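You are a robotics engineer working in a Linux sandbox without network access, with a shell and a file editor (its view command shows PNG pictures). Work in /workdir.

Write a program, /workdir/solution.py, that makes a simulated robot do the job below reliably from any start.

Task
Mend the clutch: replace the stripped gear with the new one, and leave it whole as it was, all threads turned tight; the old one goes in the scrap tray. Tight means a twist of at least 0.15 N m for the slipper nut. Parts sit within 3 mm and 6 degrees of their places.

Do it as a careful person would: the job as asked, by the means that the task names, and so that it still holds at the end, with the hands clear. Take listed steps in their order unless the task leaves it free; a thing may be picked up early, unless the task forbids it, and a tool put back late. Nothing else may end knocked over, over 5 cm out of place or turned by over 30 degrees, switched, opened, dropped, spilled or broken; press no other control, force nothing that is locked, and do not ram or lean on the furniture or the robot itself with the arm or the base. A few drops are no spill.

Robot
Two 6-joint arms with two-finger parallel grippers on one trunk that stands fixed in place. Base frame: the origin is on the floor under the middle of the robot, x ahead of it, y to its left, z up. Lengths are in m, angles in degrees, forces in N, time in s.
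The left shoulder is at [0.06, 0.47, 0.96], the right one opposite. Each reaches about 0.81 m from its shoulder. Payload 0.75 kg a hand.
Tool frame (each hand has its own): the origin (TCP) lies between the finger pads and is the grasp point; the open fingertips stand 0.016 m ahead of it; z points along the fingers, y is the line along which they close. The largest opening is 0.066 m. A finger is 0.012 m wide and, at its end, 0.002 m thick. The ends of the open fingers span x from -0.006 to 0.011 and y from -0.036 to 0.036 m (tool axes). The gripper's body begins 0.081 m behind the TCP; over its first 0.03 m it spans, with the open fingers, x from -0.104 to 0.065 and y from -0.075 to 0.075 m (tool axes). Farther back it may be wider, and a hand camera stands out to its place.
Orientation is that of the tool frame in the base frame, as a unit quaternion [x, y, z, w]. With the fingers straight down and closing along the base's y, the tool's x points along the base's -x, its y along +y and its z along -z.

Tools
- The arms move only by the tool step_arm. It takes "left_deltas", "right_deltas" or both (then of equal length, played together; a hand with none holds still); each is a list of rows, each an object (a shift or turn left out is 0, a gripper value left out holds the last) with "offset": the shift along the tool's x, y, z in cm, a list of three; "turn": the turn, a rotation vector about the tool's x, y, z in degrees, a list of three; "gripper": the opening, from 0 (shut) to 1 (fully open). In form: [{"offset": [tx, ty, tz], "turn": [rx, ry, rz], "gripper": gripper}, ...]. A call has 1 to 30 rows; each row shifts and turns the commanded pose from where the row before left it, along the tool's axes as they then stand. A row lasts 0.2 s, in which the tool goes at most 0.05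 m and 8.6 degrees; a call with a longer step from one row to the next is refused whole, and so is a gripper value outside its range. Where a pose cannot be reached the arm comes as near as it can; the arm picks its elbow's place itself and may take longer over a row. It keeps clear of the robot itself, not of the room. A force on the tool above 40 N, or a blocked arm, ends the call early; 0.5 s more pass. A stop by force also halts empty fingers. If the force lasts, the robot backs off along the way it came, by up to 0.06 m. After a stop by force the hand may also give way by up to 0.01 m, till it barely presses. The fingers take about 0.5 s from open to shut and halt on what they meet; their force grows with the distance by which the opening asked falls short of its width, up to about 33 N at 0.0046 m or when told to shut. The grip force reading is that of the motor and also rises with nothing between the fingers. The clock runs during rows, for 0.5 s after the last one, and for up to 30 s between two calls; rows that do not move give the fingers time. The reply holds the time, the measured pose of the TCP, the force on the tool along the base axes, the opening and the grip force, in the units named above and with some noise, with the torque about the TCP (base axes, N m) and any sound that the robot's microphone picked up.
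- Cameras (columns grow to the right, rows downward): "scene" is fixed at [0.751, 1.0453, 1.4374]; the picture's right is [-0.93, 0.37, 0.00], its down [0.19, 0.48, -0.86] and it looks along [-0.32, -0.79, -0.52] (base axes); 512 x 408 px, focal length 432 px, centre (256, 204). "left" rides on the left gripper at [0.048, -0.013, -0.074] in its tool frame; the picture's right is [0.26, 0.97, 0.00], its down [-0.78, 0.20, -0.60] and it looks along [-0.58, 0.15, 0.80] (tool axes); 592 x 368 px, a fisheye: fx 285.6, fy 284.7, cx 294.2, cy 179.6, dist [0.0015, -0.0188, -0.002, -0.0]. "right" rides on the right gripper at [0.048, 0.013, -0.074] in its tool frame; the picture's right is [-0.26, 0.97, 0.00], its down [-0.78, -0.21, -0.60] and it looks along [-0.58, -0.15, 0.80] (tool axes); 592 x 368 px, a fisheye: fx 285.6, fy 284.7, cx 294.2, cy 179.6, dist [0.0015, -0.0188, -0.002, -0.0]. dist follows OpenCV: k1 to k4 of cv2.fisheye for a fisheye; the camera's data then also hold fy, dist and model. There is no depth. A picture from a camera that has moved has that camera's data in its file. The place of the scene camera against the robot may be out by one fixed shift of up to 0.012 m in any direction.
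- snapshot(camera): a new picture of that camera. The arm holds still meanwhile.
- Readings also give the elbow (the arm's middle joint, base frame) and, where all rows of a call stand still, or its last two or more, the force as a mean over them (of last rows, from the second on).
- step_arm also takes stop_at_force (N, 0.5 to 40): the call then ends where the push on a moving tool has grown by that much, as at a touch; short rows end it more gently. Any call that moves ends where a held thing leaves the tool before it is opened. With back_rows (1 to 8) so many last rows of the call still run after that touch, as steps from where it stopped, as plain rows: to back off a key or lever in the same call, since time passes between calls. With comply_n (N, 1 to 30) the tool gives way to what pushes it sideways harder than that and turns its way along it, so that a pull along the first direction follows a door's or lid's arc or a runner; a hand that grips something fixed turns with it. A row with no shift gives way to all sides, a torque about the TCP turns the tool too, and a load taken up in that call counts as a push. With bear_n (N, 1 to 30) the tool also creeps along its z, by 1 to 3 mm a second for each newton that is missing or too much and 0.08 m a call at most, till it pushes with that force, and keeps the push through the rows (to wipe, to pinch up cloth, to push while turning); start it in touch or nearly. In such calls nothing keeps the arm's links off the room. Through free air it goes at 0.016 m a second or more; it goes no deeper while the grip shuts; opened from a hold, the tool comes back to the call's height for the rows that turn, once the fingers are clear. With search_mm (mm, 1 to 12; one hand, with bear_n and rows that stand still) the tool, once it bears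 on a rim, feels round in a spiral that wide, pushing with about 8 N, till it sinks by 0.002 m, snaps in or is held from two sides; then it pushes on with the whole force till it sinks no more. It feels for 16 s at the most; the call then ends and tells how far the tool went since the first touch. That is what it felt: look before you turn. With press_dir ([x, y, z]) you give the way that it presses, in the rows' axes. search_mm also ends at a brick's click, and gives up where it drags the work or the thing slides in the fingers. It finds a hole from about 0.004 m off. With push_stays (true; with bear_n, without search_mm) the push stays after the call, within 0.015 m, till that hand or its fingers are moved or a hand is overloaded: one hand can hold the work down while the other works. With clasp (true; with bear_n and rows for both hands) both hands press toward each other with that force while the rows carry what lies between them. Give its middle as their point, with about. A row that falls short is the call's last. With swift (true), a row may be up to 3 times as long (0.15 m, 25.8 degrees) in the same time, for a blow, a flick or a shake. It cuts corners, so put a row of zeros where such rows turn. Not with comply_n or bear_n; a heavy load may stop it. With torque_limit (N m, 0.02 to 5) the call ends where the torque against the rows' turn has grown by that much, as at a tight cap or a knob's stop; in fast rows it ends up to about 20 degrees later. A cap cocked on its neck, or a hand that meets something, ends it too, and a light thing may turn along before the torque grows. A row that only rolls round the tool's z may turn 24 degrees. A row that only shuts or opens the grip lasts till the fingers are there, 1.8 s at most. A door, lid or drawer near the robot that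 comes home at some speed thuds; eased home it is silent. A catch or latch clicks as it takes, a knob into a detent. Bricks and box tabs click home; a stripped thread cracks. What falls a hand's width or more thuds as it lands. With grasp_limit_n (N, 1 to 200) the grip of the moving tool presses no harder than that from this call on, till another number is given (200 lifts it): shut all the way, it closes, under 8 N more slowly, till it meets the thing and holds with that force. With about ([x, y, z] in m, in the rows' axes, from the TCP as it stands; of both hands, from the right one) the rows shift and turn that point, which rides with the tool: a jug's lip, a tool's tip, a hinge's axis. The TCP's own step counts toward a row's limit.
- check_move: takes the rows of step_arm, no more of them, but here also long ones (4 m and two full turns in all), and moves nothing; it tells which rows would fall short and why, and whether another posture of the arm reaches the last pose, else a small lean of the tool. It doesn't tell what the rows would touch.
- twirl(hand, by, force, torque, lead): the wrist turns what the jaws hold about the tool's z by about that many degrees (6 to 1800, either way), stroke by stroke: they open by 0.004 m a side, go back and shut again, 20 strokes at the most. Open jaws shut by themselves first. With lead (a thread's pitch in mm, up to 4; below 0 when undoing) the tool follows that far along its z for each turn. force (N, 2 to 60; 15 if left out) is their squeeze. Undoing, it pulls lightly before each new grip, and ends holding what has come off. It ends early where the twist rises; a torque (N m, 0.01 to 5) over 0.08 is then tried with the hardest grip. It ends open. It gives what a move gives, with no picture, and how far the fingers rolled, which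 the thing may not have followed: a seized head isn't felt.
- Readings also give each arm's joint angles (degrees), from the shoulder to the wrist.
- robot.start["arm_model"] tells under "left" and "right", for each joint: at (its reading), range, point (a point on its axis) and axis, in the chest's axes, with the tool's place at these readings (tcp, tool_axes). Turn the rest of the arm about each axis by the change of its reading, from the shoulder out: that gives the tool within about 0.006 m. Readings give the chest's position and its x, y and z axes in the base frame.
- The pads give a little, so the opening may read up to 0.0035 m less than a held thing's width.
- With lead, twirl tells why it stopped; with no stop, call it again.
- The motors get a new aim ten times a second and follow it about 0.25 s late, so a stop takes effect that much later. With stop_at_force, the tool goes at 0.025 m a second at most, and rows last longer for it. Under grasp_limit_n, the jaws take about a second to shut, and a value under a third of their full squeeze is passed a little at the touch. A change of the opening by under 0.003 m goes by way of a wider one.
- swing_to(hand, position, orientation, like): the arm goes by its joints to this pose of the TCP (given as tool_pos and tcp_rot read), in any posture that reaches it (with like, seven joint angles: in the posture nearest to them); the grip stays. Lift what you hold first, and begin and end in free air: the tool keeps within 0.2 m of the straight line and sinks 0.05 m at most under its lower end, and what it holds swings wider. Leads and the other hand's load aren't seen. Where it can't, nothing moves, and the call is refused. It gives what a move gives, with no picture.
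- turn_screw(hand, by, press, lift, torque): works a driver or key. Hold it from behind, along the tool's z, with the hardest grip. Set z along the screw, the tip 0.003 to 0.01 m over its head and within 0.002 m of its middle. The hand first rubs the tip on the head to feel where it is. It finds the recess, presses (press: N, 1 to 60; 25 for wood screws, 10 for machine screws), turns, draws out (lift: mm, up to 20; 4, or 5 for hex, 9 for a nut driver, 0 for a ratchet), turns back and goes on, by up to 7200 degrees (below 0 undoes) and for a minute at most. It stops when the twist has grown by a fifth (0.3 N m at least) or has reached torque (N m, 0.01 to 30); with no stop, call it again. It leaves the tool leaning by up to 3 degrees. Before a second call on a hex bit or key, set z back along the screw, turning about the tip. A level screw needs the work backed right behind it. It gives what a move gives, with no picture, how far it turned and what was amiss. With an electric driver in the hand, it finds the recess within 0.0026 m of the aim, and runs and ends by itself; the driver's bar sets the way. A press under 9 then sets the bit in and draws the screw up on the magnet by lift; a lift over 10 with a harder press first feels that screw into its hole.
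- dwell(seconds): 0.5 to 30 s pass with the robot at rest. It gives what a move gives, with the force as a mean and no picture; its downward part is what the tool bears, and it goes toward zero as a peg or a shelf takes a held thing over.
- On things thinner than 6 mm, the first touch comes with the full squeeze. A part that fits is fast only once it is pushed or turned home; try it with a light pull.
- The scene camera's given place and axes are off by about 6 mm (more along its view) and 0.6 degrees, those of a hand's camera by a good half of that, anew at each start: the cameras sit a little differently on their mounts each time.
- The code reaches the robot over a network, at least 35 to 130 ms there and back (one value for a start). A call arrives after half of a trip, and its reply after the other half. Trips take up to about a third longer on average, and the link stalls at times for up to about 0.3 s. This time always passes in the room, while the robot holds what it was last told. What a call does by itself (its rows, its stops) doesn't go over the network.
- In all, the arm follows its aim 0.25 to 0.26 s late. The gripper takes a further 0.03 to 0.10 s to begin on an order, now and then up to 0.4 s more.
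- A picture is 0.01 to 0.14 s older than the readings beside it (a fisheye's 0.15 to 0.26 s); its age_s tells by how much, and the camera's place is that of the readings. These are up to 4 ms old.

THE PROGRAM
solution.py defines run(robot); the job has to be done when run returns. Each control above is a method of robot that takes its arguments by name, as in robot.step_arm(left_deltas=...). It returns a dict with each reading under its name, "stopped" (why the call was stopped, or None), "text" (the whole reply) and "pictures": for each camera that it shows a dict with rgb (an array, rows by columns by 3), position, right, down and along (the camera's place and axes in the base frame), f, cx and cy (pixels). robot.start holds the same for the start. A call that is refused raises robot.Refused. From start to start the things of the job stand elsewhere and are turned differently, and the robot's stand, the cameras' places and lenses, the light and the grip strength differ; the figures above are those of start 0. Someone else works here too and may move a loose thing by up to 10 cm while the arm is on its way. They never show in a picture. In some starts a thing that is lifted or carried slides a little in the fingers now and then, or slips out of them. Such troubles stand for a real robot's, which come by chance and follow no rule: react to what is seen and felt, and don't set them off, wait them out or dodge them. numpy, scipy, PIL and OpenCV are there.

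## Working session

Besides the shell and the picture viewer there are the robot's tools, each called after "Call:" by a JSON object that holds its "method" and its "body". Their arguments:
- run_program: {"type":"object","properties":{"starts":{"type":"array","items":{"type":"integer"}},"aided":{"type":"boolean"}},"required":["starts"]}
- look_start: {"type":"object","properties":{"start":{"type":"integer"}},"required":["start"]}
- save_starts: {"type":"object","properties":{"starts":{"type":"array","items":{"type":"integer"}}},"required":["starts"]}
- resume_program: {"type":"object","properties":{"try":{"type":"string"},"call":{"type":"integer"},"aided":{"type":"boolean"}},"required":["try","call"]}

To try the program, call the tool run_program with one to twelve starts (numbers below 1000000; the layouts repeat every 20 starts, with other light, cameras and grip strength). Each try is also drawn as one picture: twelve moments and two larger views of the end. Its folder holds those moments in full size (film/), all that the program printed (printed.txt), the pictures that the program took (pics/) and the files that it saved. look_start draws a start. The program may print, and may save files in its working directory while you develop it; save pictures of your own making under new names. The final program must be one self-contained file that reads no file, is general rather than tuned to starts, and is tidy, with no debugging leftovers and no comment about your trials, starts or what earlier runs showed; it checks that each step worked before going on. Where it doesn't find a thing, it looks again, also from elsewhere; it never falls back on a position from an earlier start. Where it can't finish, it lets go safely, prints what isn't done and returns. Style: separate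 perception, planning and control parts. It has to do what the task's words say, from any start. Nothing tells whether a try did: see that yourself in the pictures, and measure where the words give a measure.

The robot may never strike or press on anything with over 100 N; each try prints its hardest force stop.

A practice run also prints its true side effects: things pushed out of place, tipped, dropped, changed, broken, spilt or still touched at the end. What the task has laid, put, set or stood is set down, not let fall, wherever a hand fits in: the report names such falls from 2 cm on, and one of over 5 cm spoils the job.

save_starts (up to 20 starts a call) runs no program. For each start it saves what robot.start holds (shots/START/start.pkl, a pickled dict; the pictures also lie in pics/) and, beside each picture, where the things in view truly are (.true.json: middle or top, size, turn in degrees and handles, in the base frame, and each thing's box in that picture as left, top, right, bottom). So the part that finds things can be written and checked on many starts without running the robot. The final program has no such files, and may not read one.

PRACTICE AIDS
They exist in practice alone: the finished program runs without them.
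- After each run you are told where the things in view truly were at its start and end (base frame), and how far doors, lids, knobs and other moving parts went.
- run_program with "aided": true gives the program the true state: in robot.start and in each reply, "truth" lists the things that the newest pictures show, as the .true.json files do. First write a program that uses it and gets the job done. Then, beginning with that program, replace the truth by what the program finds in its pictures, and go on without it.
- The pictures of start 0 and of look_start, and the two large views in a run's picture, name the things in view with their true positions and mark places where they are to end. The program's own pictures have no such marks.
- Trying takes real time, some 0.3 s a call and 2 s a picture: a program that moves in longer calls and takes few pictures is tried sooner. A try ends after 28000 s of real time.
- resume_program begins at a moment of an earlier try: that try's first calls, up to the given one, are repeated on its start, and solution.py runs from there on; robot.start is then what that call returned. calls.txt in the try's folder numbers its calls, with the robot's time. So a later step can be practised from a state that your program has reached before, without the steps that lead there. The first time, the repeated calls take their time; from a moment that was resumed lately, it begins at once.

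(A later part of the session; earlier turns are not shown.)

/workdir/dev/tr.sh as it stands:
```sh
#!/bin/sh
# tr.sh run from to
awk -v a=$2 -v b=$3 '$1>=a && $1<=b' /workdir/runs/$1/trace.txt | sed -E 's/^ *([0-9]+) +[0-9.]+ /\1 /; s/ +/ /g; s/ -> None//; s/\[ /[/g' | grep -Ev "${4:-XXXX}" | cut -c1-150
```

View /workdir/runs/025_start206/film.png

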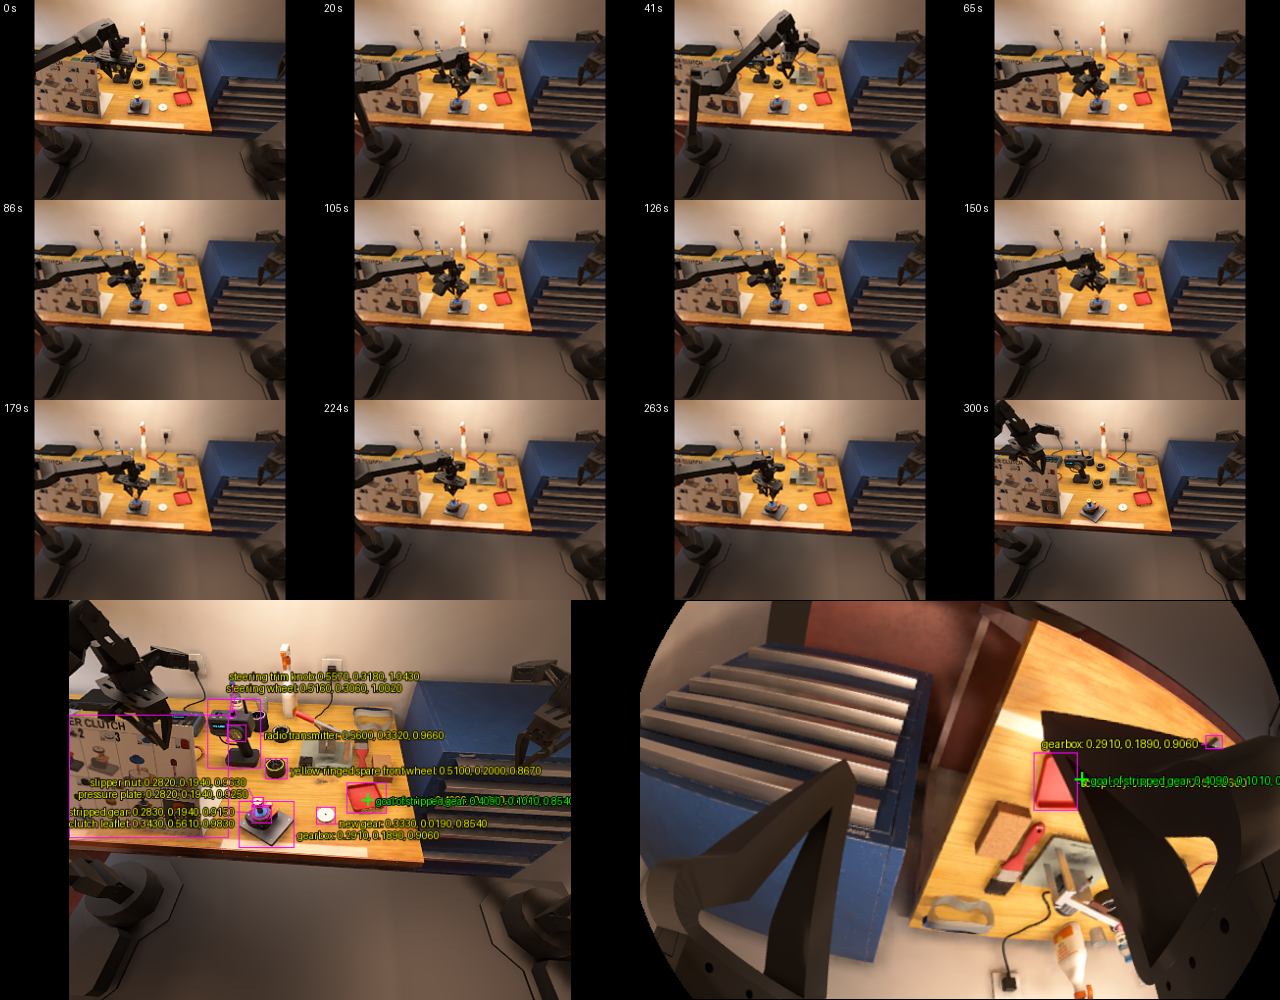

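```bash
cd /workdir; dev/tr.sh 026_start206 35 160 'track_gearbox|take_stock'
```

```text
36 roll left 198.47 [1] T=0.12 o=37.0 q6=-153.3 [314.03 167.94 143.33]
38 nut_height v13 -> 1.74 [0] 
45 settle left [321.77 165.35 122.56] [6] [0.21 0.11 0.35 -0.12 -0.14 0.01]
47 roll left -316.00 -1.00 [1] T=-0.09 o=24.4 q6=160.6 [322.07 165.77 123.81]
49 roll left 315.99 [1] T=0.03 o=36.3 q6=-153.8 [322.69 165.27 124.12]
51 nut_height v14 -> 1.32 [0] 
57 settle left [321.91 165.44 122.33] [6] [0.17 0.33 0.59 -0.01 -0.06 0.01]
59 roll left -316.00 -1.00 [1] T=-0.10 o=24.8 q6=161.2 [322.09 165.77 124.02]
61 roll left 316.65 [1] T=0.09 o=36.8 q6=-153.9 [320.99 166.6 123.94]
63 TRUTH v15 slipper nut [318. 160. 110.] tilt 0
63 nut_height v15 -> 2.17 [0] 
68 settle left [322.02 165.45 123.18] [5] [0.26 -0.28 0.81 -0.17 -0.17 -0.04]
70 roll left -316.00 -1.00 [1] T=-0.14 o=24.4 q6=161.3 [321.81 166.29 124.55]
72 roll left 316.80 [1] T=0.07 o=36.4 q6=-154.2 [321.88 165.59 124.68]
74 nut_height v16 -> 3.13 [0] 
74 settle left [321.9 165.32 124.1 ] [0] [-0.02 0.28 0.48 -0.11 0.05 -0. ]
76 roll left -316.00 -1.00 [1] T=-0.09 o=25.1 q6=160.5 [321.9 166.07 125.61]
78 roll left 315.90 [1] T=0.11 o=37.0 q6=-154.0 [322.01 166.39 125.64]
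80 nut_height v17 -> 3.67 [0] 
83 settle left [321.96 165.61 124.72] [3] [-0.09 -0.42 0.54 -0.19 0.07 0.01]
85 roll left -316.00 -1.00 [1] T=-0.10 o=24.4 q6=160.9 [322.07 165.48 126.27]
87 roll left 316.62 [1] T=0.05 o=36.3 q6=-153.8 [321.7 165.98 126.4 ]
89 TRUTH v18 slipper nut [318. 160. 112.] tilt 0
89 nut_height v18 -> 4.90 [0] 
95 settle left [322.05 165.55 125.77] [6] [0.17 0.34 1.07 -0.03 -0.1 -0.03]
97 roll left -316.00 -1.00 [1] T=-0.10 o=25.1 q6=161.6 [322.11 165.37 127.79]
99 roll left 317.27 [1] T=0.07 o=37.0 q6=-154.1 [323.01 165.15 127.93]
101 nut_height v19 -> 5.59 [0] 
103 settle left [321.93 165.46 126.62] [2] [0.2 0.3 1.22 -0.02 -0.12 0.12]
105 roll left -316.00 -1.00 [1] T=-0.08 o=24.4 q6=161.1 [321.92 165.47 128.71]
107 roll left 316.71 [1] T=0.08 o=36.3 q6=-154.2 [321.83 165.98 129.15]
109 TRUTH v20 slipper nut [318. 160. 114.] tilt 0
109 nut_height v20 -> 6.54 [0] 
109 > bring slipper nut on the bench
109 > take_from_shaft slipper nut on the bench
113 is_on_shaft v21 slipper nut -> True [0] 
117 settle left [324.98 165.05 127.5 ] 0.60 1.20 [2] [0.06 0.49 1.19 -0.1 -0.06 0.14]
118 seize slipper nut left/0 [324.98 165.05 127.5 ] [3] [2.84 0. 19.06 0. 0.04 0.26] o=24.4
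122 > set_down slipper nut on the bench
125 TRUTH v22 slipper nut [418. 229. 141.] tilt 1
125 held v22 [0.83 0.23 -0.06 -0.09 0.26] 0.94 o=24.4
126 STOP stopped in row 7 (left hand): the held thing left the tool; the commanded pose is now the measured one {'heard': 'thud'}
126 PRINT Setback: the slipper nut has left the fingers.
128 > bring slipper nut on the bench
128 > recover slipper nut
128 > locate slipper nut [420.5 237.02 57.08]
128 > search [420.5 237.02 57.08] the slipper nut
132 TRUTH v23 slipper nut [421. 227. 5.] tilt 0
135 confirm slipper nut -> True [1] [423.93 235.36 -0.01]
135 > bring spring retainer on the bench
135 > take_from_shaft spring retainer on the bench
138 is_on_shaft v25 spring retainer -> True [0] 
147 settle left [325.09 165.31 113.11] 0.60 1.20 [7] [-0.53 0.11 -0.54 0.11 0.2 0.04]
148 seize spring retainer left/0 [325.09 165.31 113.11] [8] [2.39 0. 17.61 0.05 -0.21 0. ] o=16.9
155 > set_down spring retainer on the bench
158 TRUTH v26 spring retainer [254. 67. 140.] tilt 1
158 held v26 [0.31 0.11 0.36 0.14 0.45] 0.94 o=16.9
```

```bash
cd /workdir; grep -n snapshot runs/025_start206/calls.txt | awk '{printf "%s@%s ", $1,$2}' | sed -E 's/[0-9]+://g'; echo; for r in runs/02[0-4]_*; do [ -f $r/trace.txt ] && { echo -n "$(basename $r): "; awk '/> unscrew/{u=1} /> bring slipper nut/{if(u)exit} u&&/nut_height/{printf "%s ", $6}' $r/trace.txt; echo; }; done | tail -50
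```

```text
4@5.4 7@10.2 9@13.1 11@16.1 13@20.5 15@23.8 17@27.0 19@35.5 21@38.2 25@45.1 28@50.1 30@52.6 33@55.5 37@60.3 45@74.1 59@91.7 67@104.7 75@117.6 83@130.5 97@148.2 101@156.6 113@173.0 127@191.1 140@208.8 155@226.6 171@245.9 185@263.2 198@279.6 
020_start45: 1.33 0.89 1.74 2.82 3.58 4.23 5.23 5.82 6.11 4.86 4.68 3.72 2.67 1.82 1.24 
020_start50: 1.07 1.10 2.08 2.86 3.52 4.64 5.41 5.93 7.25 5.25 4.81 4.02 2.68 1.92 1.25 
020_start51: 1.80 1.53 2.59 2.89 3.64 4.74 5.60 6.82 6.69 5.75 4.87 3.91 3.04 2.08 1.48 
020_start58: 1.41 0.91 1.50 2.49 3.41 4.45 4.61 5.11 6.59 6.76 6.00 5.07 4.17 3.30 2.46 1.63 1.28 
020_start64: 1.52 1.09 1.81 2.85 3.48 4.61 5.40 6.41 6.93 5.68 4.45 3.79 2.75 2.23 1.48 
020_start67: 
020_start70: 2.27 1.22 1.99 2.86 3.73 4.67 5.50 6.45 
020_start71: 1.59 1.22 1.78 2.74 3.45 4.39 5.53 6.72 7.08 5.57 4.86 4.16 3.15 2.02 1.25 -0.28 
020_start73: 
020_start75: 1.35 0.75 1.75 2.45 3.57 4.39 5.43 6.22 5.90 5.05 4.39 3.42 2.90 1.66 1.04 
020_start78: 1.22 0.77 1.69 2.57 3.39 4.25 5.02 6.49 5.76 5.61 5.07 4.14 3.53 2.45 1.61 0.90 
020_start79: 0.94 1.11 1.97 2.83 3.53 4.52 4.67 5.70 6.65 6.62 5.61 4.45 3.91 3.48 2.23 1.32 -0.13 
021_start67: 1.60 0.64 1.52 2.16 3.37 3.99 5.12 5.66 6.60 4.96 4.07 3.44 2.38 1.68 0.92 
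021_start70: 1.89 1.07 1.94 2.81 3.51 4.23 5.27 6.00 6.36 5.40 4.53 3.72 3.06 2.19 1.22 
021_start73: 1.73 1.06 1.91 2.76 3.66 4.39 5.31 6.52 6.44 5.45 4.44 3.48 2.64 1.99 1.15 
021_start80: 1.18 1.29 1.89 2.83 3.73 4.41 5.27 5.87 7.39 5.40 4.54 3.86 3.11 2.50 1.61 0.29 
021_start82: 1.31 1.29 2.03 2.66 3.67 4.46 5.47 6.64 6.49 5.26 4.78 3.66 2.74 1.80 1.20 
021_start83: 1.86 1.51 2.07 3.28 3.81 4.76 5.53 6.52 6.75 5.14 4.30 3.40 2.79 2.00 1.41 
021_start86: 1.54 0.96 1.94 2.34 3.48 4.17 5.17 6.05 5.96 4.99 4.30 3.38 2.67 1.90 0.87 
021_start88: 1.14 0.98 1.90 2.57 3.46 4.25 5.29 5.67 6.28 5.16 3.94 3.30 2.54 1.54 1.26 0.22 
021_start89: 1.23 0.92 1.73 2.57 3.68 4.80 5.68 6.15 6.06 5.18 4.43 3.49 2.53 2.28 1.33 
021_start92: 1.69 1.09 1.84 2.86 3.57 4.43 5.52 6.62 6.57 5.33 4.43 3.76 2.91 1.86 1.05 
021_start97: 1.20 1.17 2.00 2.78 3.61 4.74 5.59 6.76 6.94 5.27 4.37 3.42 2.53 1.98 1.09 
022_start101: 1.27 1.18 1.93 2.68 3.59 4.61 5.30 5.68 6.89 5.50 4.51 3.74 3.10 2.00 1.11 
022_start103: 1.38 1.00 1.73 2.90 3.47 4.69 5.51 5.90 6.54 5.39 4.71 5.47 3.63 2.77 1.95 2.29 1.43 -0.29 
022_start110: 1.06 1.10 1.78 2.75 3.69 4.32 5.46 6.12 6.01 5.16 4.45 3.65 2.82 1.83 1.31 
022_start111: 1.51 1.38 2.06 2.75 3.61 4.59 5.42 6.71 6.01 5.58 4.34 3.85 2.88 2.00 1.21 0.10 
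022_start117: 1.53 1.39 2.08 3.15 3.82 4.67 5.70 6.14 6.27 5.65 4.60 4.07 3.15 2.22 1.50 
022_start118: 1.54 0.62 1.55 2.64 3.64 4.06 5.25 6.20 5.99 5.57 4.55 3.85 2.92 1.99 1.14 
022_start129: 1.61 1.05 2.04 2.56 3.65 4.38 5.53 6.53 
022_start81: 1.14 0.89 1.62 2.50 3.24 4.14 5.11 6.30 6.70 5.02 4.13 3.44 2.62 1.74 0.88 
022_start94: 1.16 1.03 1.82 2.73 3.48 4.30 5.42 5.81 7.12 5.58 4.77 3.74 2.82 2.17 1.30 
022_start96: 1.52 1.04 2.02 2.73 3.77 4.46 5.20 6.34 5.93 5.69 4.65 3.58 2.87 2.10 1.54 0.28 
022_start98: 1.15 0.91 1.66 2.62 3.03 4.55 4.76 6.27 6.11 5.81 5.42 4.52 3.48 3.38 2.19 1.83 0.51 
022_start99: 1.05 0.97 1.77 2.61 3.59 4.39 5.28 6.51 
023_start110: 1.06 1.09 2.10 3.00 3.69 4.78 5.49 5.57 6.40 5.63 4.47 3.51 2.79 2.05 1.40 
023_start129: 0.92 0.88 1.76 2.66 3.51 4.41 5.36 5.92 6.17 5.72 4.95 3.93 2.88 2.20 1.23 0.56 
023_start135: 1.59 1.25 1.85 2.77 3.64 4.63 5.57 6.48 6.58 5.46 4.53 3.82 2.98 1.99 1.17 -0.20 
023_start139: 1.52 0.83 1.89 2.77 3.69 4.49 5.36 5.55 6.19 5.51 4.48 3.39 2.71 2.02 0.90 
023_start148: 0.84 0.87 1.95 2.78 3.60 4.58 5.27 6.22 6.59 5.35 4.38 3.46 2.55 1.89 0.98 
023_start161: 1.82 1.25 1.88 2.72 3.50 4.31 5.05 6.02 6.48 7.12 5.46 4.55 3.42 2.64 2.03 1.38 
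023_start81: 1.16 0.96 1.83 2.79 3.48 4.32 4.94 6.38 5.94 6.50 5.37 4.37 3.60 2.95 1.96 1.28 0.30 
023_start99: 1.70 1.15 1.75 2.71 3.40 4.46 5.19 6.23 6.95 5.36 4.45 3.73 2.97 1.99 1.28 
024_start132: 3.02 0.84 1.67 2.81 3.47 4.18 5.36 6.18 6.57 5.56 4.81 3.74 2.93 2.09 1.43 0.14 
024_start146: 1.76 1.08 2.13 2.87 3.83 4.57 5.47 6.69 
```

```bash
cd /workdir; cat src/d_planning.py
```

```text
# ======================================================================
# Planning
# ======================================================================

SHAFT, BENCH, TRAY = "on the shaft", "on the bench", "in the scrap tray"
HOVER = 35.0            # height over a grasp from which the hand takes its last look
TRAVEL_HEIGHT = 155.0   # tool height at which what it holds clears the shaft
LOOKOUT_HEIGHT = 300.0  # tool height at which the hand clears all that stands on the bench
LEANS = (0, 10, 20, 30, 40)
RIGHTING_LEAN = 45      # a toppled part is taken leaning back, and set down leaning forward by this much
WORK_RADIUS = 240.0     # how far from the shaft parts are set down
SECOND_LEG = 50.0       # cost of setting a part down on its way, as against the hand's room in mm
SECOND_ARM = 25.0

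Hold = namedtuple("Hold", "linkage lean")
Hold.__doc__ = "Which arm carries a part, and how far its hand leans."
Leg = namedtuple("Leg", "hold place")
Leg.__doc__ = "A hold, and the place where it sets the part down (None: on the shaft)."


def jaw_opening(part):
    return min(part.width + 12, WIDEST)


def is_toppled(stance):
    return tilt(stance) > 10


def grasp_pose(part, place, yaw, lean=0.0):
    """Tool pose for a part that stands at a place."""
    height = part.grip_height + 4 * np.sin(np.radians(abs(lean)))
    return shift(*place) @ shift(z=height) @ downward(yaw, lean) @ shift(*-FINGERTIP)


def viewpoint(linkage, target, distance, spin=0.0, lean=0.0, slant=0.0):
    """A tool pose from which the camera has the target in front of the fingers."""
    sight = linkage.mount[:3, 3] + distance * unit(linkage.mount[:3, 2] + (0, 0, 0.5))
    for lean in range(int(lean), 41, 5):
        tool = (shift(*target) @ downward(bearing(linkage.outward(target)), lean)
                @ turn(x=slant) @ turn(z=-spin) @ shift(*-sight))
        tool[2, 3] = max(tool[2, 3], TRAVEL_HEIGHT)
        if linkage.stretch(tool) < 0.97:
            break
    return linkage.drawn_in(tool)


def resting_pose(linkage):
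    """High up before the arm's own shoulder, clear of the work."""
    shoulder = -linkage.outward(np.zeros(2))
    yaw = -30 * np.sign(shoulder[1])
    return shift(*shoulder, LOOKOUT_HEIGHT + 20) @ turn(z=yaw) @ shift(x=230) @ downward()


def signed_distance(region, speck):
    """Distance in cells to a region's border, positive inside; holes up to `speck` cells are ignored."""
    region = cv2.morphologyEx(np.uint8(region), cv2.MORPH_CLOSE,
                              cv2.getStructuringElement(cv2.MORPH_ELLIPSE, (speck, speck)))
    return cv2.distanceTransform(region, cv2.DIST_L2, 5) - cv2.distanceTransform(1 - region, cv2.DIST_L2, 5)


def lack(wanted, values):
    return np.maximum(wanted - values, 0)


class Bench:
    """What is known to lie where, and the choices that follow from it."""

    CELL, HALF = 5.0, 500.0

    def __init__(self, gearbox, worker, helper):
        self.gearbox, self.tray = gearbox, None
        self.stack = [OLD_GEAR, *CLAMPING_PARTS]
        self.loose = {}         # the stance of each part that is off the shaft
        self.mistaken = []      # parts and places that a closer look did not bear out
        self.tried = []         # spots at which the held part could not be set down
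        self.worker = worker
        self.holds = [Hold(linkage, lean) for linkage in (worker, helper) for lean in LEANS]
        self.upright_hold = self.holds[0]
        self.cells = grid(self.HALF, self.CELL) + (*gearbox[:2, 3], 0)
        self.votes = np.zeros(self.cells.shape[:2])
        self.room = self.headroom = np.zeros(self.votes.shape, np.float32)

    def shaft(self, height=0.0):
        return carry(self.gearbox, (0, 0, height))

    def shaft_yaw(self):
        """The upright hand's yaw at the shaft: its fingers close across the line to the pinion."""
        yaw = heading(self.gearbox) - 10
        spin = wrapped(yaw - bearing(self.worker.outward(self.shaft())))
        return yaw if abs(spin) < 120 else yaw + 180

    def above_shaft(self, height):
        """Tool pose with the fingertips at a height over the shaft's tip."""
        return shift(*self.shaft(SHAFT_TOP + height)) @ downward(self.shaft_yaw()) @ shift(*-FINGERTIP)

    def in_tray(self, points, margin=0.0):
        if self.tray is None:
            return np.zeros(np.shape(points)[:-1], bool)
        return np.abs(carry(inverse(self.tray), points)[..., :2]).max(axis=-1) < TRAY_HALF + margin

    def on_base(self, points, margin=0.0):
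        local = carry(inverse(self.gearbox), points)[..., :2]
        return np.all((local > BASE_CORNERS[0, :2] - margin) & (local < BASE_CORNERS[2, :2] + margin), axis=-1)

    def behind_edge(self, point):
        """Whether bare wood has been seen nearer to the robot than a point."""
        return np.sum(self.cells[self.votes > 0, 0] < point[0]) > 40

    def floor(self, place):
        """Height of what a part at this place rests on."""
        point = np.array([*place[:2], 0])
        return TRAY_FLOOR if self.in_tray(point) else BASE_CORNERS[0, 2] if self.on_base(point) else 0.0

    def has(self, part, goal):
        """Whether a part is at its goal."""
        if part not in self.loose:
            return goal == SHAFT and part in self.stack
        stance = self.loose[part]
        return not is_toppled(stance) and goal == (TRAY if self.in_tray(stance[:3, 3], 8 - TRAY_HALF) else BENCH)

    def is_vacant(self, part, place):
        """Whether a part can be at a place: in no other thing, and not where it was seen by mistake."""
        taken = [(carry(self.gearbox, disc[:3]), disc[3]) for disc in GEARBOX_DISCS]
        taken += [(stance[:3, 3], max(part.radius, other.radius))
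                  for other, stance in self.loose.items() if other != part]
        taken += [(spot, part.radius + 5) for other, spot in self.mistaken if other == part]
        in_rim = part.radius < 10 and self.in_tray(place, 3) and not self.in_tray(place, -7)
        return (not in_rim and self.on_map(self.headroom, place) > -15
                and all(length((place - middle)[:2]) > radius for middle, radius in taken))

    def map_wood(self, view):
        """Add the bare wood that a view shows.

        `room` is the distance from all that is not bench.  `headroom` leaves the front edge out
        of account: it is the distance from the other things on the bench, which may be tall.
        """
        steep = length(self.cells[..., :2] - view.eye[:2, 3]) < 2 * view.eye[2, 3]
        seen = steep & view.sees(self.cells, discs=self.blinds())
        self.votes += seen * (view.at(view.likeness("wood") - 0.5 * view.likeness("black"), self.cells) - 0.3)
        for part, stance in self.loose.items():
            self.votes[length(self.cells - stance[:3, 3]) < part.radius + 10] = 0.2
        free = (self.votes > 0) | self.on_base(self.cells, 15) | self.in_tray(self.cells, 15)
        front = np.percentile(self.cells[free][:, 0], 10)
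        self.room = self.CELL * signed_distance(free, 7)
        self.headroom = self.CELL * signed_distance(free | (self.cells[..., 0] < front), 17)

    def on_map(self, chart, points):
        return View.pick(chart, (points[..., :2] - self.cells[0, 0, :2]) / self.CELL)

    def obstacles(self, but):
        """The things of the job as upright cylinders (x, y, top, radius)."""
        def placed(pose, points, radii):
            return np.column_stack([carry(pose, points), np.broadcast_to(radii, len(points))])

        found = [placed(self.gearbox, GEARBOX_DISCS[:, :3], GEARBOX_DISCS[:, 3]),
                 placed(self.gearbox, polygon_edges(BASE_CORNERS, 12)[0], 2.0),
                 placed(self.gearbox, [(0, 0, SHAFT_TOP)], RETAINER.radius)]
        if but not in self.stack:
            found.append(placed(self.gearbox, [(0, 0, PLATE.seat)], OLD_GEAR.radius))
        if self.tray is not None:
            found.append(placed(self.tray, polygon_edges(TRAY_CORNERS * (0.96, 0.96, 1), 10)[0], 2.0))
        found += [placed(shift(*stance[:3, 3]), [(0, 0, part.height)], part.radius)
                  for part, stance in self.loose.items() if part != but]
        return np.vstack(found)

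    def blinds(self):
        """Level discs that cover what the gearbox and its stack hide from a camera."""
        discs = [disc for part in self.stack for disc in part_discs(part, shift(z=part.seat), 2.0)]
        discs = np.array([*discs, *GEARBOX_DISCS])
        return np.column_stack([carry(self.gearbox, discs[:, :3]), discs[:, 3]])

    def lookout(self, linkage, target, spin=0.0):
        """The closest view of a target that keeps the hand off the other things on the bench."""
        tool = viewpoint(linkage, target, 260, spin)
        if self.on_map(self.headroom, tool[:3, 3]) > length(HAND_BODY[:, :2]).max():
            return tool
        return viewpoint(linkage, target, 1.4 * LOOKOUT_HEIGHT, spin)

    def grasps(self, part, places, hold, yaws=np.arange(-180, 180, 12)):
        """For each place, the cost of the roomiest grasp of a part there, and the hand's yaw."""
        obstacles, linkage = self.obstacles(part), hold.linkage
        finger = np.vstack([FINGER_OUTLINE, polygon_edges(FINGER_OUTLINE, 1, closed=False)[0], FINGER_ROOT])
        finger = finger + (0, jaw_opening(part) / 2, 0)
        hand = np.vstack([finger, finger * (1, -1, 1), HAND_BODY, WRIST])
        costs = np.full((len(yaws), len(places)), np.inf)
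        for row, yaw in zip(costs, yaws):
            tool = grasp_pose(part, np.zeros(3), yaw, hold.lean)
            spin = np.abs(wrapped(yaw - bearing(linkage.outward(places).T)))
            stretch = linkage.stretch(shift(z=HOVER) @ tool, places)
            able = (spin < (70 if hold.lean else 165)) & (stretch < 0.97) & (stretch > min(0.02 * hold.lean, 0.55))
            if not able.any():
                continue
            points = places[able, None] + carry(tool, hand)
            gaps = np.full(points.shape[:2], np.inf)
            for x, y, top, radius in obstacles:
                beside = np.hypot(points[..., 0] - x, points[..., 1] - y) - radius
                gaps = np.minimum(gaps, np.maximum(beside, points[..., 2] - top))
            gaps = (gaps - 0.05 * (FINGERTIP[2] - hand[:, 2])).min(axis=1)
            crowding = np.maximum(lack(20 + 0.25 * np.minimum(points[..., 2], 100), self.on_map(self.headroom, points)),
                                  4 * lack(8, self.on_map(self.room, points)) * (points[..., 2] < 45)).max(axis=1)
            cost = lack(8, gaps) ** 2 + crowding * (1 + crowding / 15) + 0.04 * spin[able] + hold.lean ** 2 / 60
            row[able] = np.where(gaps > 1, cost, np.inf)
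        return costs.min(axis=0), yaws[costs.argmin(axis=0)]

    def grasp(self, part, place, hold):
        """The roomiest tool pose for a part at a place."""
        (cost,), (yaw,) = self.grasps(part, place[None], hold)
        if np.isinf(cost):
            raise Mishap(f"the hand has no room round the {part.name}")
        return grasp_pose(part, place, yaw, hold.lean)

    def pick(self, part, goal):
        """How to take a loose part: the hold with which it is to be carried, the tool's pose and its own."""
        stance = self.loose[part]
        place = stance[:3, 3]
        if not is_toppled(stance):
            hold = self.next_leg(part, goal).hold
            tool = self.grasp(part, place, hold)
            return hold, tool, shift(*place) @ turn(z=heading(tool) + 180)
        tip, either_way = tilt(stance), len(part.discs) == 1
        yaws = bearing(stance[:, 2]) + np.arange(0, 360, 12 if tip > 170 else 180 if either_way or tip < 45 else 360)
        options = []
        for hold in self.holds + [Hold(linkage, -lean) for linkage, lean in self.holds if 0 < lean <= 30 and tip > 45]:
            (cost,), (yaw,) = self.grasps(part, place[None], hold, yaws)
            options.append((cost + 2 * hold.lean + SECOND_LEG * (hold.linkage is not self.worker), yaw, hold))
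        cost, yaw, hold = min(options, key=lambda option: option[0])
        if np.isinf(cost):
            raise Mishap(f"no hand has a way to take the toppled {part.name}")
        pose = part.pose(shift(*place) @ turn(z=yaw) @ turn(y=tip) if tip > 45 else stance)
        ahead = (carry(pose, (0, 0, part.discs[0][2] / 2)) - place)[2] * np.tan(np.radians(hold.lean))
        tool = shift(*(0.7 * ahead * turn(z=yaw)[:3, 0])) @ grasp_pose(part, place, yaw, hold.lean)
        return Hold(hold.linkage, RIGHTING_LEAN if tip > 45 else hold.lean), tool, pose

    def leeway(self, part, spots):
        """How much room a part has at each spot, beyond what it and the fingers need."""
        obstacles = self.obstacles(part)
        gaps = (length(spots[..., None, :2] - obstacles[:, :2]) - obstacles[:, 3]).min(axis=-1)
        leeway = np.minimum(gaps, self.on_map(self.room, spots) - 5) - part.radius - 12
        return np.where(self.in_tray(spots) | self.on_base(spots), -np.inf, leeway)

    def next_leg(self, part, goal, held_by=None):
        """The first leg of the cheapest way to take a part to its goal."""
        def costs_at(places):
            return np.array([self.grasps(part, places, hold)[0] for hold in holds])

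        def only(one):
            return np.array([[0 if hold == one else np.inf] for hold in holds])

        holds = self.holds + [held_by] * (held_by is not None)
        helping = np.array([[hold.linkage is not self.worker] for hold in holds])
        if held_by:
            taking = only(held_by)
        elif part in self.stack:
            taking = only(self.upright_hold) if goal == BENCH else np.where(
                helping, np.inf, costs_at(self.shaft(part.seat)[None]))
        else:
            taking = costs_at(self.loose[part][None, :3, 3]) + SECOND_ARM * helping
        place = carry(self.tray, (0, 0, TRAY_FLOOR)) if goal == TRAY else None
        putting = costs_at(place[None]) + SECOND_ARM * helping if goal == TRAY else only(self.upright_hold)
        direct = taking + putting + (np.inf if goal == BENCH else 0)
        if direct.min() < taking.min() + putting.min() + SECOND_LEG:
            return Leg(holds[direct.argmin()], place)

        spots = self.cells[::3, ::3][self.room[::3, ::3] > 0]
        spots = spots[(self.leeway(part, spots) > 5) & (length(spots - self.shaft()) < WORK_RADIUS)]
        for tried in self.tried:
            spots = spots[length(spots - tried) > 40]
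        stopping = costs_at(spots)
        onward = (stopping + putting).min(axis=0)
        last_shoulder = length(holds[putting.argmin()].linkage.outward(spots))
        onward = np.where(np.isinf(onward), putting.min() + 3 * SECOND_LEG + 0.5 * last_shoulder, onward)
        bother = (0.5 * lack(20, self.leeway(part, spots)) + 0.1 * lack(80, self.on_map(self.room, spots))
                  + 0.03 * length(spots - self.shaft()))
        if goal == BENCH:
            bother += 0.1 * lack(250, length(spots - self.tray[:3, 3]))
        total = taking + stopping + onward + bother + SECOND_LEG
        if np.isinf(min(total.min(initial=np.inf), direct.min())):
            raise Mishap(f"no hand has a way to put the {part.name} {goal}")
        if direct.min() <= total.min(initial=np.inf):
            return Leg(holds[direct.argmin()], place)
        hold, spot = np.unravel_index(total.argmin(), total.shape)
        return Leg(holds[hold], spots[spot])
```

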